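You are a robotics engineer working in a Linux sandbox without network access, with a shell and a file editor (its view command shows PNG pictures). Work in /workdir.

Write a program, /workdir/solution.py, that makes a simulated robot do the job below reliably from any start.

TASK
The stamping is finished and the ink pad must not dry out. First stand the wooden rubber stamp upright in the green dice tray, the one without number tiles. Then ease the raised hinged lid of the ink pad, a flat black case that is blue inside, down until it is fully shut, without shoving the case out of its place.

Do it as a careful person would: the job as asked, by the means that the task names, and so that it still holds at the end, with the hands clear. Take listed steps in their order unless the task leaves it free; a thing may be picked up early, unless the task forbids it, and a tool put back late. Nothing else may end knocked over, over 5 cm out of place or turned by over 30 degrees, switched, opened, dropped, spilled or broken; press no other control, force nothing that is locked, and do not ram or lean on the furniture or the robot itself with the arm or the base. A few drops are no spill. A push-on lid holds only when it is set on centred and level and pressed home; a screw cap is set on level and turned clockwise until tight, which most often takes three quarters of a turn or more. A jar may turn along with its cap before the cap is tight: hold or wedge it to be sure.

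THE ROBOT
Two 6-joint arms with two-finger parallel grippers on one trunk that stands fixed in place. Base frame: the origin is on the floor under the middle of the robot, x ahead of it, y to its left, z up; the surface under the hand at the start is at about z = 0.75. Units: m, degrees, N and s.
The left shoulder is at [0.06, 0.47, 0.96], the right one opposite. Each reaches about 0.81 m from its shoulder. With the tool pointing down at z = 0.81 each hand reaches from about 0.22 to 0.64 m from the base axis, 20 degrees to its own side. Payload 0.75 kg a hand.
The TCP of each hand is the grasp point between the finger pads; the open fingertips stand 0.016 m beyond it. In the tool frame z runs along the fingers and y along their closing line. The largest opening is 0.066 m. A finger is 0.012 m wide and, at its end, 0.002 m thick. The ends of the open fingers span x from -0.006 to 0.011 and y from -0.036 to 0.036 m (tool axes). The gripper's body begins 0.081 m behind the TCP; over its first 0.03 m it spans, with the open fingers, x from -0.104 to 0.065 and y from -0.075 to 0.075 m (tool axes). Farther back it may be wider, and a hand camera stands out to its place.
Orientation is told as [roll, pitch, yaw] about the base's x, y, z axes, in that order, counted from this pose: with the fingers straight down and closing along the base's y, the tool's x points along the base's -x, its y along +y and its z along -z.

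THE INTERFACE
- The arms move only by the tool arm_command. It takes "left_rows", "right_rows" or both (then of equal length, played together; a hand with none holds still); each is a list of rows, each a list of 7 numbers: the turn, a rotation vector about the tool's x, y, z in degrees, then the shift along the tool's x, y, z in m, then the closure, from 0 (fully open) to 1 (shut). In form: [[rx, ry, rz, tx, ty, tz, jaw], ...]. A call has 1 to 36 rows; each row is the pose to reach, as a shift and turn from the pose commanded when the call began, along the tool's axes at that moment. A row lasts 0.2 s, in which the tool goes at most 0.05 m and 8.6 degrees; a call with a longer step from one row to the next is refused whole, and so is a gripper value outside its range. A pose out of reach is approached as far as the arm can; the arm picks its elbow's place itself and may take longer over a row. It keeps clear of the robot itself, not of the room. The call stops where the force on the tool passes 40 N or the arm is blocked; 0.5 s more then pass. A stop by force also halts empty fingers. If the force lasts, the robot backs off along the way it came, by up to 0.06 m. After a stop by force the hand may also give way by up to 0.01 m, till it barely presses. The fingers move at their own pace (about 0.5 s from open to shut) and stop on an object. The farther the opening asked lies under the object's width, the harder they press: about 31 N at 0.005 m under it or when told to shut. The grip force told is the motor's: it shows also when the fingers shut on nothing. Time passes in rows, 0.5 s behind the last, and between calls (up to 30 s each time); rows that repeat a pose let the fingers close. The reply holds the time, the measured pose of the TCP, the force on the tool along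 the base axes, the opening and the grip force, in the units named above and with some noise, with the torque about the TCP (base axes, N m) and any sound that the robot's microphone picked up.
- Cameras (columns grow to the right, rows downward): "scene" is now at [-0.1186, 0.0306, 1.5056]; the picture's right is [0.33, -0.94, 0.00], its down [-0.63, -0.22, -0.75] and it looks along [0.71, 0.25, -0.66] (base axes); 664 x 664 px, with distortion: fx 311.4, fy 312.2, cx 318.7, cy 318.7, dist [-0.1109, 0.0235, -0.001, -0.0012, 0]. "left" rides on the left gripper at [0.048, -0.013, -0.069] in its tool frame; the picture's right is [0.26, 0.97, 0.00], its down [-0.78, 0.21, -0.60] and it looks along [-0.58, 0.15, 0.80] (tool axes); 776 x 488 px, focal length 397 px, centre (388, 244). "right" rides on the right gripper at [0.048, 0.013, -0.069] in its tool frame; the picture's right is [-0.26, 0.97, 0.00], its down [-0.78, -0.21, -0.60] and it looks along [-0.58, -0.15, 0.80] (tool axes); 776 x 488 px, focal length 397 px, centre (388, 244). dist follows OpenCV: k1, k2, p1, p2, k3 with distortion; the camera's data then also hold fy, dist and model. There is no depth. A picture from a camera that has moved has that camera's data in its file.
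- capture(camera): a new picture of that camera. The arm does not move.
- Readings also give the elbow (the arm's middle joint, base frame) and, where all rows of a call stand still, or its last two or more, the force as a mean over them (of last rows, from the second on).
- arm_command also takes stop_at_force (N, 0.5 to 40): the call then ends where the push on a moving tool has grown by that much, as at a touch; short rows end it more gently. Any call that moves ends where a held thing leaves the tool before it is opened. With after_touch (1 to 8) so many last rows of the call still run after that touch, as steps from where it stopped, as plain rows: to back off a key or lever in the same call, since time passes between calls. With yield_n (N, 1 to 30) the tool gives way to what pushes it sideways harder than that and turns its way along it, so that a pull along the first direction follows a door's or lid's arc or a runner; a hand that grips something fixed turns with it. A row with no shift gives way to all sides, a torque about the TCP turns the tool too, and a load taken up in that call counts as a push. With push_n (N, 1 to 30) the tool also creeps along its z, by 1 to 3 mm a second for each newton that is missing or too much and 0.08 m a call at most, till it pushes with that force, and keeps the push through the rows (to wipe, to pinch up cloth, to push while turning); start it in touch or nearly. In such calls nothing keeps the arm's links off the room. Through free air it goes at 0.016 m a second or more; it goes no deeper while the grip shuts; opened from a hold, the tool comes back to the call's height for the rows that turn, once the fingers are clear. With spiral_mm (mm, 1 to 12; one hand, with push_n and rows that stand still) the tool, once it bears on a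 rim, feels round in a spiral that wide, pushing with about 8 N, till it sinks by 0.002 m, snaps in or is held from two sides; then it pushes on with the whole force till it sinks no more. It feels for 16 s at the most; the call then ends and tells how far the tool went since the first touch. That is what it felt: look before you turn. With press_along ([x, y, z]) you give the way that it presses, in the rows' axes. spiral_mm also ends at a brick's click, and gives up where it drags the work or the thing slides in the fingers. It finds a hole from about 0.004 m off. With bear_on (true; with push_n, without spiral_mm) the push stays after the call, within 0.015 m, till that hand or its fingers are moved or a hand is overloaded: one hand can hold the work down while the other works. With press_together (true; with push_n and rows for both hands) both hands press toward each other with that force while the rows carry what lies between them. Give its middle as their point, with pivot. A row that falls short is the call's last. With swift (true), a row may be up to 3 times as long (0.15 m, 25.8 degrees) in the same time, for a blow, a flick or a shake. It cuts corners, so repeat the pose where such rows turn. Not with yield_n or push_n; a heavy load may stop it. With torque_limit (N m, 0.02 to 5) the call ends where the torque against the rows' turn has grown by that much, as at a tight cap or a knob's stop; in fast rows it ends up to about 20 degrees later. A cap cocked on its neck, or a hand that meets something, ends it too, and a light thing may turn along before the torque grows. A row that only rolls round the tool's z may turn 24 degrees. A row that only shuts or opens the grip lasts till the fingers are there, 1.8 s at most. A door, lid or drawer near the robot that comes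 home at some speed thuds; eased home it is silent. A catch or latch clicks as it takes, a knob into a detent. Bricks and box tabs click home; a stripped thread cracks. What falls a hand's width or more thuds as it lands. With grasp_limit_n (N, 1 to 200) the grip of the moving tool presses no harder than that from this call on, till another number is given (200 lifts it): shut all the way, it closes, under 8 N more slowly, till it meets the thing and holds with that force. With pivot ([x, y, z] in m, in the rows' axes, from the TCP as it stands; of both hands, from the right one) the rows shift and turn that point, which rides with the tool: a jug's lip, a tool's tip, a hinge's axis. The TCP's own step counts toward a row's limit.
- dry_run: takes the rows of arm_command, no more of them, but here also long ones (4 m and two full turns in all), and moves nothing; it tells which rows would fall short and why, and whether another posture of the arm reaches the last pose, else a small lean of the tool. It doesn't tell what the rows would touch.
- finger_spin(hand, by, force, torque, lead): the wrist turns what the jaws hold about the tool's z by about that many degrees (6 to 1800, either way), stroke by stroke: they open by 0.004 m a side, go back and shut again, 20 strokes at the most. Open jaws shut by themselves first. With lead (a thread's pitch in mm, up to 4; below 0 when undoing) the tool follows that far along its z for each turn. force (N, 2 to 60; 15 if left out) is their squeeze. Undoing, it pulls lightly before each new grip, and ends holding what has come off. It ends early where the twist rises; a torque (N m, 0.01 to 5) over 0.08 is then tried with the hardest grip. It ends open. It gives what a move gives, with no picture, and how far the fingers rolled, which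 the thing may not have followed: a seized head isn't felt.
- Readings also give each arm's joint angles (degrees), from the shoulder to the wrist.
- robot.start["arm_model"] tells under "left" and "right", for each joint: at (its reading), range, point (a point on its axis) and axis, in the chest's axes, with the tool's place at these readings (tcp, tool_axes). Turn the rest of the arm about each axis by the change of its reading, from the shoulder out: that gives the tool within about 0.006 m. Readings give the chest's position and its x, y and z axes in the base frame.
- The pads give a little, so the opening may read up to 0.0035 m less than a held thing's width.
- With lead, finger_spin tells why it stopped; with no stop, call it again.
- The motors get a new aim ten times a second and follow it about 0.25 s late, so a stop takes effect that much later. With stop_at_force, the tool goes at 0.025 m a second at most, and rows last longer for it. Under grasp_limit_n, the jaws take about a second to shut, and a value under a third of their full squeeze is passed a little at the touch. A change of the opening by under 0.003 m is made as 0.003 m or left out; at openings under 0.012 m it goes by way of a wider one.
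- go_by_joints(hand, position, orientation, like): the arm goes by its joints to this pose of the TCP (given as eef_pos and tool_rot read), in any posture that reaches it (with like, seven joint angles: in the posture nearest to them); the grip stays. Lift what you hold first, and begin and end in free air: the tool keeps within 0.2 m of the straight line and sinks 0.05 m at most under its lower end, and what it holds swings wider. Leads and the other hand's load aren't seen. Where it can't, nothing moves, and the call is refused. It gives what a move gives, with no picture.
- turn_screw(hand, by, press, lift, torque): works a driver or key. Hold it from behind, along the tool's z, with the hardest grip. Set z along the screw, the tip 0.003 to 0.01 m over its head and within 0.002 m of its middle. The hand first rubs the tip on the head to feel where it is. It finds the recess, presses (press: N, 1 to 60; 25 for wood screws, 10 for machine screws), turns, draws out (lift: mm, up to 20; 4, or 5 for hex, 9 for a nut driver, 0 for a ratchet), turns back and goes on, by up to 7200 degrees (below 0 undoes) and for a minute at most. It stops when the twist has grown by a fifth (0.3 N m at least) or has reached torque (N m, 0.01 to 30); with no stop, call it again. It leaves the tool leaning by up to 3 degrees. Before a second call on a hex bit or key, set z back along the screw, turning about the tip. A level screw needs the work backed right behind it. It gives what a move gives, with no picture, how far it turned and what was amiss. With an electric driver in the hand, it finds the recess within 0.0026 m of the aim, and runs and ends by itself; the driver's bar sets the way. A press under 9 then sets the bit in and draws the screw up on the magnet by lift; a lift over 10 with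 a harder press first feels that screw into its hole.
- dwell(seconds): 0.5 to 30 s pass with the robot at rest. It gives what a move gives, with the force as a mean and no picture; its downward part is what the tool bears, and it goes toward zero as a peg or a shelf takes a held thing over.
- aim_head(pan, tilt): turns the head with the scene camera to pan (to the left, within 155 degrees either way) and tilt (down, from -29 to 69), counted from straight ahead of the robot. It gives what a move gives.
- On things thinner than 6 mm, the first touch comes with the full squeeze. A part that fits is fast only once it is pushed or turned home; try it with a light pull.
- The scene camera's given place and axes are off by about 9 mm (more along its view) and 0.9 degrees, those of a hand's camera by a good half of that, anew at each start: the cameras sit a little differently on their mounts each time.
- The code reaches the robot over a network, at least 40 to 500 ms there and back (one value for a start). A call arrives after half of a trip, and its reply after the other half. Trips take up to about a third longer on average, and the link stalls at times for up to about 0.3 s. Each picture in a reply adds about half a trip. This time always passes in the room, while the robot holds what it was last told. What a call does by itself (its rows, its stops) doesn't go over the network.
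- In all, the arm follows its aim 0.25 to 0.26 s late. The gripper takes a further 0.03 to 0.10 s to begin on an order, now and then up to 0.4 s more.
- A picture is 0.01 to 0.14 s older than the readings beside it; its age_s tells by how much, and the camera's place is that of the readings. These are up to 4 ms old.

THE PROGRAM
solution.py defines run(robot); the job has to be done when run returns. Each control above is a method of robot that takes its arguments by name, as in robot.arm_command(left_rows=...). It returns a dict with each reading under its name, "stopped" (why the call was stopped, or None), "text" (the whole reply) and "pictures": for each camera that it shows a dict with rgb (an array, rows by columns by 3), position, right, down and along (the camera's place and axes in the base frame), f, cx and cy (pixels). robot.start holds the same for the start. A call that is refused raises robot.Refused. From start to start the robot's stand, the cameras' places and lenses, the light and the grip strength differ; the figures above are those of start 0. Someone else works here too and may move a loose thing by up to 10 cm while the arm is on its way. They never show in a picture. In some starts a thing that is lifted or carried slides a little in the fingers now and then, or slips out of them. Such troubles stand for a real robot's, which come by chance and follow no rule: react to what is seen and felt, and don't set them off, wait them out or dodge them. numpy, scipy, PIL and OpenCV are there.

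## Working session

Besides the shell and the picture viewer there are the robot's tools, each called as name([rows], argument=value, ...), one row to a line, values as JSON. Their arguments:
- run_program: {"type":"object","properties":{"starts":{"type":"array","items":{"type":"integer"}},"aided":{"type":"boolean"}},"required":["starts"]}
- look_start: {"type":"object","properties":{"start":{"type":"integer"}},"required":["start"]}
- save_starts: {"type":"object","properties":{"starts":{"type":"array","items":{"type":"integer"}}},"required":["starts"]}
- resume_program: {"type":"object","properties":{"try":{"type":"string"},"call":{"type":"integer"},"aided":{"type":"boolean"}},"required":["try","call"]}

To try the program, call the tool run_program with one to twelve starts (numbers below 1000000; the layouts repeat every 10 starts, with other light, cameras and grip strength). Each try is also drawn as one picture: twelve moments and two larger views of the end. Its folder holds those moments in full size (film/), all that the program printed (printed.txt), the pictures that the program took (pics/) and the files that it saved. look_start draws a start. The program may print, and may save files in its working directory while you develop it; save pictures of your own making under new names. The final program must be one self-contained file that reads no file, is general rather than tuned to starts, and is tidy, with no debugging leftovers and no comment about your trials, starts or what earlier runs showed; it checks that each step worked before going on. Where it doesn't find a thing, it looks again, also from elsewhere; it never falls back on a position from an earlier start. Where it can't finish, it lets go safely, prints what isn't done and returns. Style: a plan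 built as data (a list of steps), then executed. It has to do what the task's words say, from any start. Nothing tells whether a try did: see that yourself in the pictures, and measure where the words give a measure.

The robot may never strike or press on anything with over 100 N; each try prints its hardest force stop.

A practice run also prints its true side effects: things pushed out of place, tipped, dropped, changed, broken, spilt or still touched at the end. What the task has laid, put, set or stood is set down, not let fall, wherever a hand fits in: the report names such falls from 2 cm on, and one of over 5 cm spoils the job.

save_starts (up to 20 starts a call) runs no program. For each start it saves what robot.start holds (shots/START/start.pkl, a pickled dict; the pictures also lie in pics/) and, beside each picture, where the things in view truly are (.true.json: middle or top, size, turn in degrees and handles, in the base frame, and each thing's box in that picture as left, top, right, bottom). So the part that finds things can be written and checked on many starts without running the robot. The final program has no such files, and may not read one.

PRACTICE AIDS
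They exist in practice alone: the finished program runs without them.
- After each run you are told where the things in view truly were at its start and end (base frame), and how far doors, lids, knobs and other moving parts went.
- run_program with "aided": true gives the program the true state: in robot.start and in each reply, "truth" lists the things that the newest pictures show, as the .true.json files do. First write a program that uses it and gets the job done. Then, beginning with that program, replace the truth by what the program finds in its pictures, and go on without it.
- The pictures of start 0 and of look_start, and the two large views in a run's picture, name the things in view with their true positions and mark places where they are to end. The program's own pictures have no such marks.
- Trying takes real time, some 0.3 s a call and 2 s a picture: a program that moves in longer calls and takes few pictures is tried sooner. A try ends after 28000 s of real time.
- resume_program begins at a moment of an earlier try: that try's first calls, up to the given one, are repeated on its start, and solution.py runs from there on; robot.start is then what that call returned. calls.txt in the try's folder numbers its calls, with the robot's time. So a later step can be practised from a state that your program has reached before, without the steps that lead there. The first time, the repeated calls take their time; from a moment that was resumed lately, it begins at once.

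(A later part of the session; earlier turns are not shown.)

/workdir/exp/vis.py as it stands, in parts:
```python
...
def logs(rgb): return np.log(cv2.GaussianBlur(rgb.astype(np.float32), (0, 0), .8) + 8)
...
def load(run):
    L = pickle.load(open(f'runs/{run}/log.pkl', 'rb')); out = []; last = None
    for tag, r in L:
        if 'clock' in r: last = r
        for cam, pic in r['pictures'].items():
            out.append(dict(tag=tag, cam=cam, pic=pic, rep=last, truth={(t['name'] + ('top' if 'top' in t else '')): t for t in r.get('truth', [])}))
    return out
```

```bash
cd /workdir && cat exp/e6.py && cat a3.py && cat exp/e4.py && cat exp/e3.py && for s in 7 8 9 10; do echo == $s; cat runs/007_start$s/touch.txt; done
```

```text
def run(robot):
    b = Bot(robot); h = 'right'
    seen = {}
    def watch(tag):
        for n in ('rubber stamp', 'dice tray', 'ink pad'):
            try: t = b.thing(n)
            except IndexError: continue
            v = (t['centre'], t['yaw'], t['tilt'])
            if n in seen and not (n == 'rubber stamp' and b.jaw[h] and not b.last['stopped']) and (np.abs(np.subtract(v[0], seen[n][0])).max() > .004 or abs(v[2] - seen[n][2]) > 5): print('  #', tag, n, v)
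            seen[n] = v
    import io, contextlib
    def mv(*a, **k):
        with contextlib.redirect_stdout(io.StringIO()): r = b.move(*a, **k)
        watch(k.get('tag'))
        if r['stopped'] or r.get('heard'): print('  !', k.get('tag'), r['stopped'], r.get('heard'), r[h + '_gripper_width'])
        return r
    def knob(): return np.array(b.thing('rubber stamp')['handles'][0])
    watch('start')
    mv('left', [.30, .42, 1.05], tag='park')
    b.note(robot.aim_head(pan=0, tilt=55), 'head'); b.cap('scene', 'survey'); watch('survey')
    def az(p): return np.degrees(np.arctan2(*(p - SH[h])[1::-1]))
    st = knob(); R = aimR(az(st), 0)
    mv(h, st + .10 * R[:, 0] + [0, 0, .14], R, tag='look', hold=2)
    for d in (.09, .04):
        st = knob(); R = aimR(az(st), 35)
        mv(h, st - d * (R[:, 2] * .82 - R[:, 0] * .3) + [0, 0, .01], R, tag=f'pre{d}', step=.012, hold=2)
    st = knob()
    mv(h, st, R, step=.003, tag='at', hold=2)
    st = knob()
    mv(h, b.cmd[h][0] + st - b.pose(h)[0], R, step=.001, tag='fix', hold=2)
    r = mv(h, jaw=1, hold=4, tag='grip'); 
    def held(tag):
        if b.last['stopped']: print(b.last['text'][-300:]); b.cap(h); b.cap('scene')
        p, Rm = b.pose(h); print(tag, np.round(Rm.T @ (knob() - p) * 1e3), 'w', b.last[h + '_gripper_width'], 'tilt', b.thing('rubber stamp')['tilt'])
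    held('grip')
    mv(h, b.cmd[h][0] + [0, 0, .10], step=.008, tag='lift'); held('lift')
    tray = np.array(b.thing('dice tray', 'top')['top'])
    goal = tray + [-.02, -.02, .061]
    mv(h, goal + [0, 0, .105], aimR(az(goal), 35), step=.012, tag='carry'); held('carry')
    mv(h, goal + [0, 0, .02], step=.006, tag='down')
    T = []
    for k in range(9):
        r = mv(h, b.cmd[h][0] + [0, 0, -.004], step=.0007, tag='t', hold=2, jaw=1)
        T.append((round((b.pose(h)[0][2] - b.cmd[h][0][2]) * 1e3, 1), round(b.thing('rubber stamp')['centre'][2] * 1e3 - 795), r[h + '_mean force']))
    open('touch.txt', 'w').write('\n'.join(map(str, T)))
    mv(h, jaw=0, hold=3, tag='open')
    R = b.cmd[h][1]
    mv(h, b.cmd[h][0] - .04 * R[:, 2] + [0, 0, .03], step=.005, tag='back')
    b.save()
exec(open('exp/lib.py').read()); exec(open('exp/vis.py').read())
def rect(a, b, z): return np.array([[a, b, z], [-a, b, z], [-a, -b, z], [a, -b, z]])
def fitpad(c, ctr, ab, x=None, free=False, ret=False):
    F = blue(c.rgb); 
    def mod(x): 
        P, T = outline(rect(*(x[6:8] if free else ab), 0), [30, 20, 30, 20]); return P + ctr, T
    P, T = mod(np.r_[np.zeros(6), ab])
    if x is None:
        x = np.r_[np.zeros(6), ab]; xy, n = pr(c, P, T, c.p, c.R); Fb = cv2.GaussianBlur(F, (0, 0), 3)
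        best = []
        for yaw in np.radians(np.arange(-8, 8.1, 2)):
          for dz in (-.01, 0, .01):
            grid = np.stack(np.meshgrid(*[np.arange(-.04, .0401, .002)] * 2, [dz]), -1).reshape(-1, 3)
            Rk = rv([0, 0, yaw]) @ c.R; XY = c.proj(P[None] - grid[:, None], c.p, Rk)
            sc = (sample(Fb, XY - 5 * n) - sample(Fb, XY + 5 * n)).mean(1); best.append((sc.max(), list(grid[sc.argmax()]) + [0, 0, yaw]))
        x[:6] = max(best)[1]
    for reach in (12, 8, 5, 3, 3):
        xy, n = pr(c, *mod(x), c.p + x[:3], rv(x[3:6]) @ c.R); q, w = snap(F, xy, n, reach); w = w > .1
        r = least_squares(lambda x: np.r_[((c.proj(mod(x)[0], c.p + x[:3], rv(x[3:6]) @ c.R) - q) * n).sum(1) * w / .5, x[:6] / [.02, .02, .02, .1, .1, .1], (x[6] - ab[0]) / 1e-5, (x[7] - ab[1]) / .01], x, loss='cauchy' if reach < 8 else 'soft_l1', x_scale=.001); x = r.x
    return x, np.mean(w & (np.abs(r.fun[:len(P)]) * .5 < 1))
if __name__ == '__main__':
  for run in ['006_start%d' % s for s in (0, 1, 2, 4, 5, 6)] + ['004_start3']:
    D = [d for d in load(run) if d['cam'] == 'right']
    mounts = []
    for d in D:
        c = Cam(d['pic']); p, R = np.array(d['rep']['right_eef_pos']), toolR(d['rep']['right_tool_rot']); mounts.append((R.T @ (c.p - p), R.T @ c.R))
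    mp = np.mean([m[0] for m in mounts], 0); mR = Rot.from_matrix([m[1] for m in mounts]).mean().as_matrix()
    op = [d['pic'] for d in D if d['rep']['right_gripper_width'] > .065]
    tp, tR, x, q = calibrate(op, mp, mR, .066); x1, q1 = calibrate(op[:1], mp, mR, .066)[2:]
    print(run, 'cal', np.round(x[:3] * 1e3, 1), np.round(np.degrees(x[3:]), 2), round(q, 2), 'single', np.round(x1[:3] * 1e3, 1), np.round(np.degrees(x1[3:]), 2), round(q1, 2))
    for d in D:
        if d['tag'] not in ('look', 'lidlook', 'lidabove', 'cap right') or d['truth']['ink pad lid']['now'] < 25: continue
        c = Cam(d['pic']); Rr = c.R @ mR.T; pr_ = c.p - Rr @ mp
        c.p, c.R = pr_ + Rr @ tp, Rr @ tR
        ctr = np.array(d['truth']['ink pad']['centre']) + [0, 0, .006]
        x, q = fitpad(c, ctr, (.051, .032), free=True)
        Rt = rv(x[3:6]) @ Rr; pt = c.p + x[:3] - Rt @ tp
        print(f"   {d['tag']:9s} q {q:.2f} b {x[7]:.4f} dTCP", np.round((pt - pr_) * 1e3, 1), 'rot base', np.round(np.degrees(x[3:6]), 1), 'tool', np.round(np.degrees(Rr.T @ x[3:6]), 1), d['truth']['ink pad lid']['now'])
def run(robot):
    b = Bot(robot); h = 'right'
    piv = np.array([.37, -.0535, .759])
    def Rphi(phi): return Rot.from_euler('x', 90 - phi, degrees=True).as_matrix() @ R0
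    def P(u, w): return piv + [0, -u, w]
    def pol(a, r): return P(r * np.cos(np.radians(a)), r * np.sin(np.radians(a)))
    g = .022; R = b.cmd[h][1]
    def front(th):
        return pol(th + 3, .078) + np.interp(th, [0, 15, 40], [.005, .008, .013]) * R[:, 2]
    p0 = b.cmd[h][0]
    def say(rep): print('    lid', b.thing('ink pad lid')['now'], b.thing('ink pad')['centre'][:2], rep.get('heard', ''))
    ths = [20, 16, 12, 9, 6, 3, 0, -3]
    for a, c in zip(ths, ths[1:]):
        say(b.path(h, [(p0 + front(t) - front(20), R) for t in np.linspace(a, c, 21)[1:]], jaw=1 - g / .066, tag=f'th{c}'))
    say(b.move(h, b.cmd[h][0] + [0, -.008, 0], step=.0003, tag='out'))
    b.cap(h)
def run(robot):
    b = Bot(robot); h = 'right'
    b.note(robot.dwell(seconds=3), 'dwell'); b.cmd = {h: b.pose(h) for h in SH}
    b.cap('scene')
    piv = np.array(b.thing('ink pad lid')['pivot'])
    def Rphi(phi): return Rot.from_euler('x', 90 - phi, degrees=True).as_matrix() @ R0
    def P(u, w): return piv + [0, -u, w]
    def pol(a, r): return P(r * np.cos(np.radians(a)), r * np.sin(np.radians(a)))
    def tcp(front_tip, R, g): return front_tip + g / 2 * R[:, 1] - .016 * R[:, 2]
    R = Rphi(75)
    b.move(h, P(.04, .13) + [-.07, 0, 0], R, tag='look', hold=3); b.cap(h)
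    R = Rphi(85)
    b.move(h, P(-.02, .12), R, tag='above', hold=3, jaw=1 - .036 / .066, step=.015); b.cap(h)
    g = .036
    for w in np.linspace(.1, .058, 8):
        glide(b, h, tcp(P(-.012, w), R, g), R, f'down{w:.3f}', n=3)
    b.cap(h)
    g = .022
    def front(th):
        phi = np.interp(th, [0, 45, 111], [60, 62, 85]); R = Rphi(phi)
        tab = pol(th + 3, .078)
        s = np.interp(th, [0, 15, 40], [.006, .008, .013])
        clear = np.interp(th, [35, 50, 111], [0, .012, .012])
        return tab + s * R[:, 2] - clear * R[:, 1], R
    tip, R = front(111)
    glide(b, h, tcp(tip, R, g), R, 'narrow', jaw=1 - g / .066, hold=4); b.cap(h)
    for th in list(np.arange(108, 20, -3.)) + list(np.arange(20, -1, -2.)):
        tip, R = front(th)
        glide(b, h, tcp(tip, R, g), R, f'th{th}')
        if th in (90, 60, 42, 30, 20, 10, 4): b.cap(h)
    for k in range(1, 5):
        glide(b, h, tcp(tip + [0, -.002 * k, 0], R, g), R, f'out{k}')
    b.cap(h)
    b.move(h, b.cmd[h][0] + [0, -.02, 0], tag='off', step=.005)
    b.move(h, b.cmd[h][0] + [-.06, 0, .1], tag='up', jaw=0, step=.01); b.cap(h); b.cap('scene')
    b.save()
== 7
(np.float64(7.6), 24, [1.34, 2.89, 5.19])
(np.float64(7.3), 19, [1.06, 2.53, 5.26])
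(np.float64(8.0), 16, [0.61, 1.68, 4.82])
(np.float64(7.4), 12, [1.19, 2.63, 4.99])
(np.float64(6.9), 7, [0.93, 2.05, 4.75])
(np.float64(5.6), 2, [-2.85, -5.61, 4.8])
(np.float64(8.9), 1, [0.08, -0.12, 6.59])
(np.float64(12.6), 1, [1.7, 2.26, 7.83])
(np.float64(16.5), 1, [-2.01, -3.87, 10.1])== 8
(np.float64(3.5), 20, [2.09, 4.23, 4.09])
(np.float64(4.9), 17, [1.04, 1.59, 5.04])
(np.float64(0.6), 9, [-11.44, -22.49, 3.28])
(np.float64(4.0), 8, [-0.52, -0.08, 3.91])
(np.float64(2.0), 2, [-6.25, -11.15, 3.74])
(np.float64(4.4), 1, [-1.39, -1.42, 5.15])
(np.float64(8.2), 1, [-3.1, -6.53, 6.5])
(np.float64(12.2), 0, [3.45, 6.72, 7.62])
(np.float64(16.1), 0, [-10.91, -20.18, 10.08])== 9
(np.float64(3.7), 22, [2.33, 5.11, 5.19])
(np.float64(3.0), 17, [1.55, 3.48, 5.09])
(np.float64(3.4), 13, [1.15, 2.75, 4.63])
(np.float64(3.2), 9, [0.39, 1.09, 4.74])
(np.float64(2.6), 4, [0.72, 0.8, 4.66])
(np.float64(3.9), 2, [2.76, 5.08, 4.74])
(np.float64(7.1), 1, [-1.43, -2.82, 6.87])
(np.float64(10.9), 1, [-5.25, -10.84, 9.73])
(np.float64(14.9), 1, [-3.83, -8.32, 11.06])== 10
(np.float64(5.6), 21, [0.31, 0.45, 4.32])
(np.float64(6.7), 18, [2.82, 5.64, 4.69])
(np.float64(4.7), 12, [0.51, 0.18, 4.19])
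(np.float64(5.0), 8, [-0.54, -1.06, 3.94])
(np.float64(4.7), 4, [0.52, 1.73, 4.45])
(np.float64(5.7), 1, [-6.04, -10.79, 4.19])
(np.float64(9.7), 1, [-5.64, -11.36, 6.01])
(np.float64(13.3), 1, [-3.61, -7.0, 7.69])
(np.float64(17.3), 0, [1.55, 2.43, 9.06])
```

```bash
cd /workdir && for s in 11 12 13 14 15 16; do echo == $s; sed 's/np.float64//' runs/007_start$s/touch.txt; echo; done; cat shots/0/pics/*scene.true.json | head -150 | tr -d ' \n' | cut -c1-3500; ls shots/0/pics
```

```text
== 11
((6.4), 6, [1.25, 1.84, 5.22])
((6.6), 6, [2.26, 3.72, 5.22])
((5.9), 6, [2.24, 2.96, 5.23])
((5.5), 6, [0.92, 1.83, 5.08])
((6.6), 6, [0.33, 1.13, 5.01])
((5.2), 6, [0.34, 0.34, 5.41])
((5.2), 6, [0.43, 1.07, 5.13])
((4.1), 6, [-1.71, -3.64, 4.93])
((6.2), 6, [2.04, 3.62, 5.08])
== 12
((4.2), 19, [1.62, 2.01, 5.44])
((5.2), 16, [2.14, 2.24, 5.27])
((4.6), 11, [1.45, 1.1, 5.27])
((3.7), 6, [0.44, 1.26, 4.97])
((3.4), 2, [0.79, 1.13, 5.24])
((7.2), 2, [-2.28, -3.31, 7.01])
((10.9), 1, [-1.96, -2.64, 9.04])
((14.8), 1, [-3.7, -5.6, 11.35])
((18.7), 1, [-2.63, -5.08, 13.23])
== 13
((6.8), 24, [3.16, 4.88, 5.24])
((6.1), 20, [1.16, 0.79, 4.83])
((7.1), 17, [2.74, 4.12, 5.55])
((5.6), 11, [0.43, 0.69, 5.17])
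((5.6), 7, [0.6, 0.81, 5.0])
((5.6), 3, [0.94, 0.87, 4.79])
((7.5), 1, [0.99, 1.46, 5.67])
((11.5), 1, [-0.26, -0.14, 7.81])
((15.4), 1, [-2.19, -4.19, 9.52])
== 14
((4.1), 19, [-2.77, -4.9, 3.94])
((5.8), 17, [3.59, 6.99, 4.73])
((3.8), 11, [-0.01, 0.85, 3.72])
((4.9), 8, [-1.5, -2.0, 4.09])
((5.0), 4, [-0.48, -0.83, 4.09])
((5.9), 1, [-1.37, -2.54, 5.0])
((9.7), 1, [0.79, 0.91, 6.05])
((13.3), 0, [-9.07, -17.27, 8.43])
((17.0), 0, [0.64, 1.46, 9.26])
== 15
((5.0), 21, [1.06, 1.15, 5.17])
((3.5), 16, [-1.27, -3.17, 4.58])
((3.7), 12, [-0.38, -0.2, 4.67])
((4.2), 8, [-0.55, -0.58, 4.89])
((5.2), 5, [1.06, 0.32, 4.69])
((4.5), 1, [-2.18, -4.58, 5.77])
((8.4), 1, [-1.74, -4.36, 6.47])
((12.1), 0, [1.12, 1.34, 8.74])
((16.2), 0, [-2.16, -5.19, 11.03])
== 16
((4.6), 21, [1.38, 1.59, 5.45])
((4.9), 17, [2.02, 2.14, 5.25])
((4.1), 12, [0.01, -1.92, 4.85])
((5.0), 9, [0.96, 0.96, 5.3])
((4.9), 5, [1.86, 2.16, 4.95])
((5.4), 2, [1.3, 1.47, 5.25])
((8.3), 1, [-2.81, -5.17, 8.04])
((12.1), 1, [-3.58, -6.55, 10.23])
((16.0), 1, [-5.96, -9.64, 12.06])
{"time_s":0.0,"things":[{"name":"rubberstamp","centre":[0.37,-0.04,0.801],"size":[0.062,0.032,0.078],"yaw":0.0,"tilt":0,"foot_top_z":[0.762,0.84],"handles":[[0.37,-0.04,0.823]],"box":[401,399,419,429]},{"name":"dicetray","top":[0.4,0.17,0.756],"size":[0.2,0.15],"yaw":-2.0},{"name":"inkpadlid","centre":[0.37,0.014,0.792],"handles":[[0.37,0.028,0.828]],"moves":"turns","axis":[-1.0,0.0,0.0],"pivot":[0.37,-0.003,0.759],"now":111.3,"shut_open":[0.0,150.0],"box":[382,382,397,432]},{"name":"dicetray","centre":[0.4,0.17,0.769],"size":[0.24,0.19,0.038],"yaw":0.0,"tilt":0,"foot_top_z":[0.75,0.788],"box":[287,346,377,438]},{"name":"inkpad","centre":[0.37,-0.04,0.756],"size":[0.11,0.072,0.012],"yaw":0.0,"tilt":0,"foot_top_z":[0.75,0.762],"box":[390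,398,424,442]},{"name":"bluedie","centre":[0.662,0.158,0.759],"size":[0.018,0.018,0.018],"yaw":-85.0,"tilt":0,"foot_top_z":[0.75,0.768]},{"name":"bluedie","centre":[0.661,0.177,0.759],"size":[0.018,0.018,0.018],"yaw":-82.0,"tilt":0,"foot_top_z":[0.75,0.768]},{"name":"pencap","centre":[0.65,0.274,0.756],"size":[0.01,0.01,0.034],"yaw":77.0,"tilt":89,"foot_top_z":[0.751,0.761]},{"name":"foldedcardleaf","centre":[0.651,0.303,0.764],"moves":"turns","axis":[-0.24,-0.97,0.0],"pivot":[0.65,0.326,0.751],"now":0.6,"shut_open":[-50.0,120.0]},{"name":"dicetower","centre":[0.38,-0.51,0.865],"size":[0.112,0.27,0.23],"yaw":-90.0,"tilt":0,"foot_top_z":[0.75,0.98],"box":[548,361,670,533]},{"name":"foldedcard","centre":[0.658,0.301,0.75],"size":[0.044,0.029,0.001],"yaw":-104.0,"tilt":0,"foot_top_z":[0.75,0.751]},{"name":"blacksketchpen","centre":[0.659,0.331,0.755],"size":[0.008,0.008,0.128],"yaw":77.0,"tilt":89,"foot_top_z":[0.75,0.76],"box":[296,315,314,323]}]}
000_left.json
000_left.png
000_left.true.json
000_right.json
000_right.png
000_right.true.json
000_scene.json
000_scene.png
000_scene.true.json
```

View /workdir/start0/pics/000_scene.png

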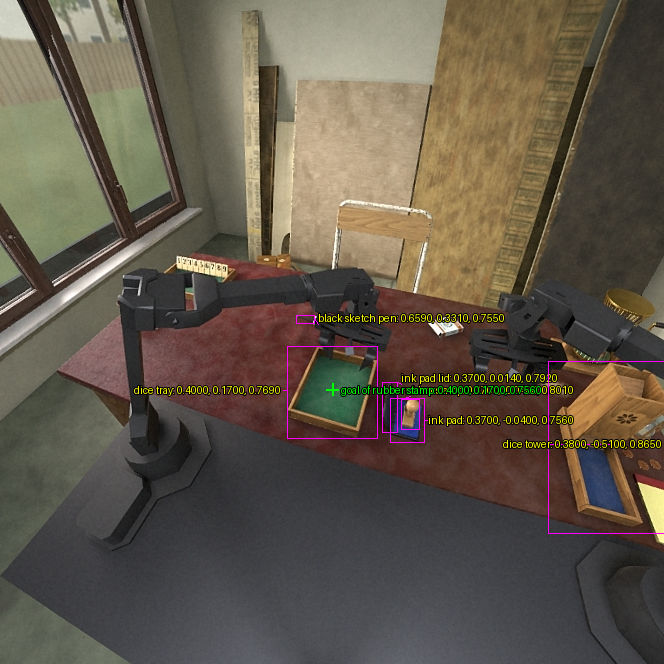

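```bash
cd /workdir && cat > a4.py <<'E'
exec(open('exp/lib.py').read()); exec(open('exp/vis.py').read())
D=[d for d in load('006_start0')]
ims=[]
for d in D:
    print(d['tag'], d['cam'], d['pic']['rgb'].shape)
    if d['cam']=='right' and d['tag'] in ('look','pre0.09','pre0.04','at','grip','carry','touch','check'): ims.append(d['pic']['rgb'])
M=np.vstack([np.hstack(ims[i:i+2]) for i in range(0,8,2)])
cv2.imwrite('view/m.png', cv2.resize(M[...,::-1],None,fx=.8,fy=.8,interpolation=cv2.INTER_AREA))
E
python3 a4.py; cat mont.py
```

```text
survey scene (664, 664, 3)
look right (488, 776, 3)
pre0.09 right (488, 776, 3)
pre0.04 right (488, 776, 3)
at right (488, 776, 3)
grip right (488, 776, 3)
lift right (488, 776, 3)
carry right (488, 776, 3)
down right (488, 776, 3)
touch right (488, 776, 3)
back right (488, 776, 3)
check right (488, 776, 3)
lidlook right (488, 776, 3)
end scene (664, 664, 3)
lidabove right (488, 776, 3)
import sys,cv2,glob,numpy as np,os
def mont(files,out,cols=3,scale=.62,crop=None):
    ims=[]
    for f in files:
        im=cv2.imread(f)
        if crop: im=im[crop[1]:crop[3],crop[0]:crop[2]]
        im=cv2.resize(im,None,fx=scale,fy=scale,interpolation=cv2.INTER_AREA if scale<1 else cv2.INTER_CUBIC)
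        cv2.putText(im,os.path.basename(f)[:-4],(4,16),0,.5,(0,255,255),1); ims.append(im)
    h=max(i.shape[0] for i in ims); w=max(i.shape[1] for i in ims)
    ims=[cv2.copyMakeBorder(i,0,h-i.shape[0],0,w-i.shape[1],0) for i in ims]
    while len(ims)%cols: ims.append(ims[0]*0)
    cv2.imwrite(out,np.vstack([np.hstack(ims[i:i+cols]) for i in range(0,len(ims),cols)]))
if __name__=='__main__':
    fs=sorted(glob.glob(sys.argv[1]))
    sl=eval('np.s_['+sys.argv[2]+']') if len(sys.argv)>2 else slice(None)
    fs=fs[sl] if isinstance(sl,slice) else [fs[i] for i in np.atleast_1d(sl)]
    mont(fs,'view/m.png',int(sys.argv[3]) if len(sys.argv)>3 else 3,float(sys.argv[4]) if len(sys.argv)>4 else .62,eval(sys.argv[5]) if len(sys.argv)>5 else None)
    print(len(fs))
```

View /workdir/view/m.png

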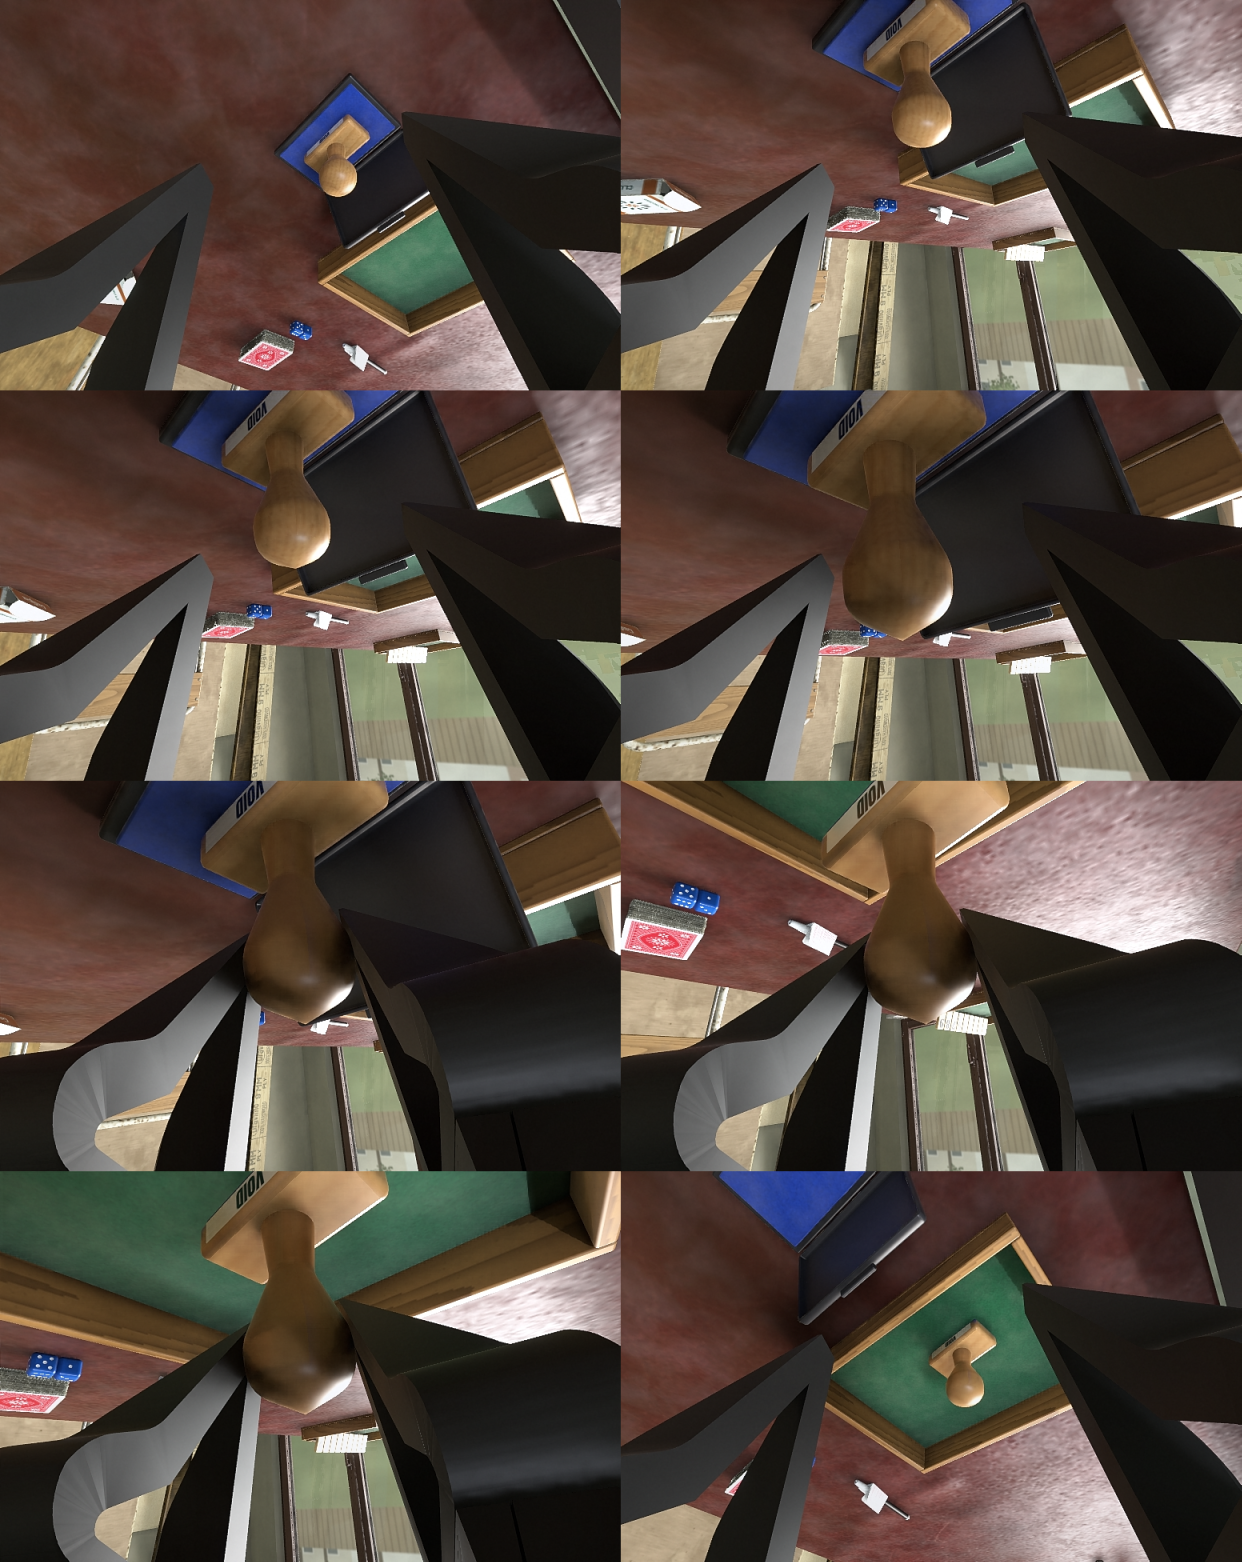

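```bash
cd /workdir && cat > a4.py <<'E'
exec(open('exp/lib.py').read()); exec(open('exp/vis.py').read())
D=[d for d in load('004_start3') if d['cam']=='right']
ims=[]
for d in D:
    im=d['pic']['rgb'].copy(); cv2.putText(im,str(d['truth']['ink pad lid']['now']),(10,30),0,1,(255,255,0),2); ims.append(im)
print(len(ims))
ims=[ims[i] for i in (0,1,3,5,6,7,8,12)]
M=np.vstack([np.hstack(ims[i:i+2]) for i in range(0,8,2)])
M=(255*(M/255.)**.7).astype(np.uint8)
cv2.imwrite('view/m.png', cv2.resize(M[...,::-1],None,fx=.8,fy=.8,interpolation=cv2.INTER_AREA))
E
python3 a4.py
```

```text
13
```

View /workdir/view/m.png

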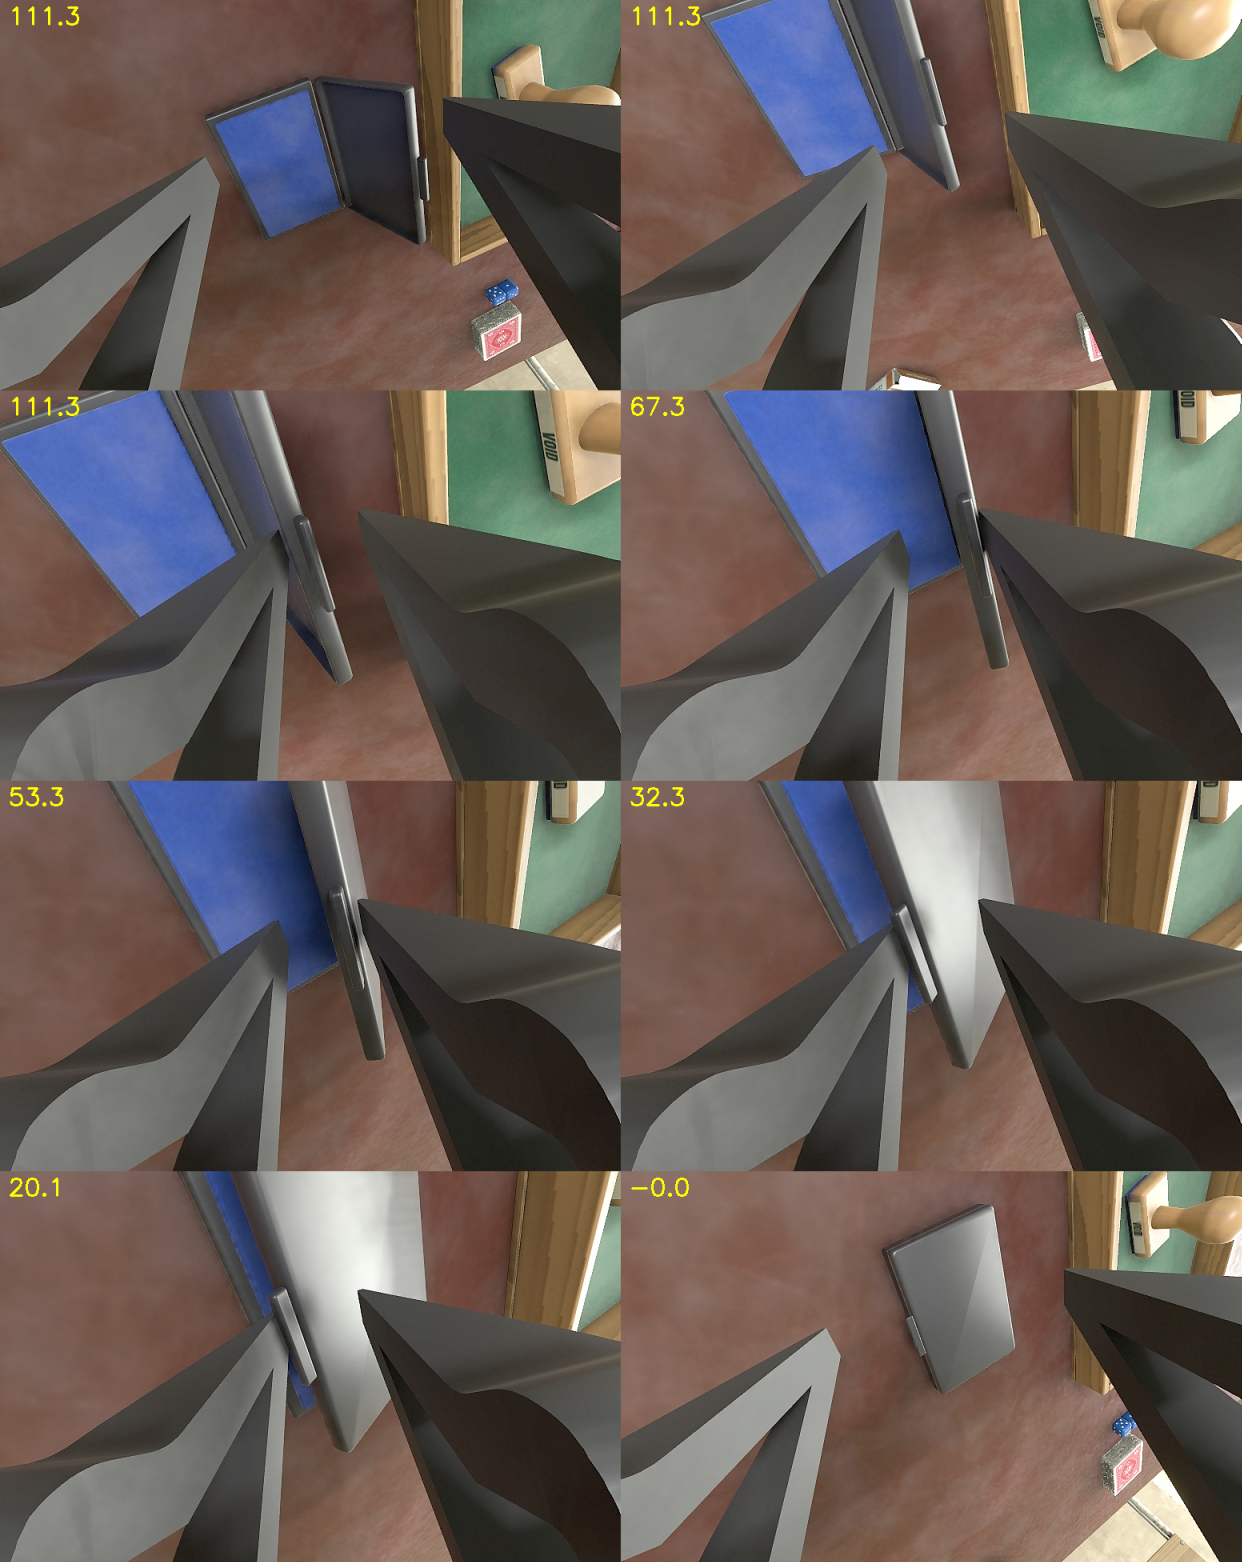

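```bash
cd /workdir
cat > a5.py <<'E'
exec(open('exp/lib.py').read()); exec(open('exp/vis.py').read())
import pickle
st=pickle.load(open('shots/0/start.pkl','rb'))
for j in st['arm_model']['right']['joints'] if isinstance(st['arm_model']['right'],dict) and 'joints' in st['arm_model']['right'] else [st['arm_model']['right']]: print(j)
rows=[]
for s in (0,1,2,4,5,6):
    D={d['tag']:d for d in load(f'006_start{s}') if d['cam']=='right'}
    row=[]
    for tag in ('look','check'):
        rgb=D[tag]['pic']['rgb']; L=logs(rgb); C=L-L.mean(2,keepdims=True)
        own=np.median(np.vstack([C[330:400,150:200].reshape(-1,3),C[230:300,640:720].reshape(-1,3)]),0)
        if tag=='look': print(s,'finger cast',own, rgb.mean())
        r,g,b=np.moveaxis(L,2,0)
        wood=np.clip((np.minimum(g-b,r-g+.25)-.15)/.3,0,1)
        row+= [rgb, np.dstack([wood]*3)*255]
    rows.append(np.hstack(row))
cv2.imwrite('view/m.png',cv2.resize(np.vstack(rows).astype(np.uint8)[...,::-1],None,fx=.45,fy=.45,interpolation=cv2.INTER_AREA))
E
python3 a5.py
```

```text
{'at': [50.32, 7.98, 0.0, 83.7, 0.07, 89.04, 50.17], 'range': [[-175.0, 175.0], [-104.0, 70.0], [0.0, 0.0], [2.0, 178.0], [-175.0, 175.0], [-105.0, 126.0], [-175.0, 175.0]], 'point': [[0.06, -0.47, -0.0481], [0.06, -0.47, 0.0], [0.06, -0.47, 0.0], [0.1242, -0.3926, 0.2888], [0.2519, -0.2387, 0.283], [0.3157, -0.1618, 0.2801], [0.3148, -0.1627, 0.1754]], 'axis': [[0.0, 0.0, 1.0], [-0.7696, 0.6385, 0.0], [0.0, 0.0, 0.0], [-0.7696, 0.6385, 0.0], [0.6382, 0.7693, -0.0292], [-0.7696, 0.6385, 0.0012], [-0.0088, -0.0088, -0.9999]], 'slides': [False, False, False, False, False, False, False], 'tcp': [0.314, -0.1635, 0.0804], 'tool_axes': [[-1.0, -0.0018, 0.008], [-0.0019, 1.0, -0.0088], [-0.008, -0.0088, -0.9999]]}
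0 finger cast [ 0.139   0.0202 -0.1537] 62.2691353656132
1 finger cast [ 0.182   0.0246 -0.2075] 49.141590614613264
2 finger cast [ 0.0601  0.0106 -0.0761] 55.63173025463354
4 finger cast [ 0.1254  0.0303 -0.1586] 51.252268358120666
5 finger cast [ 0.0786  0.0199 -0.0983] 53.34686162047208
6 finger cast [ 0.0721  0.0117 -0.0853] 58.32711185285336
```

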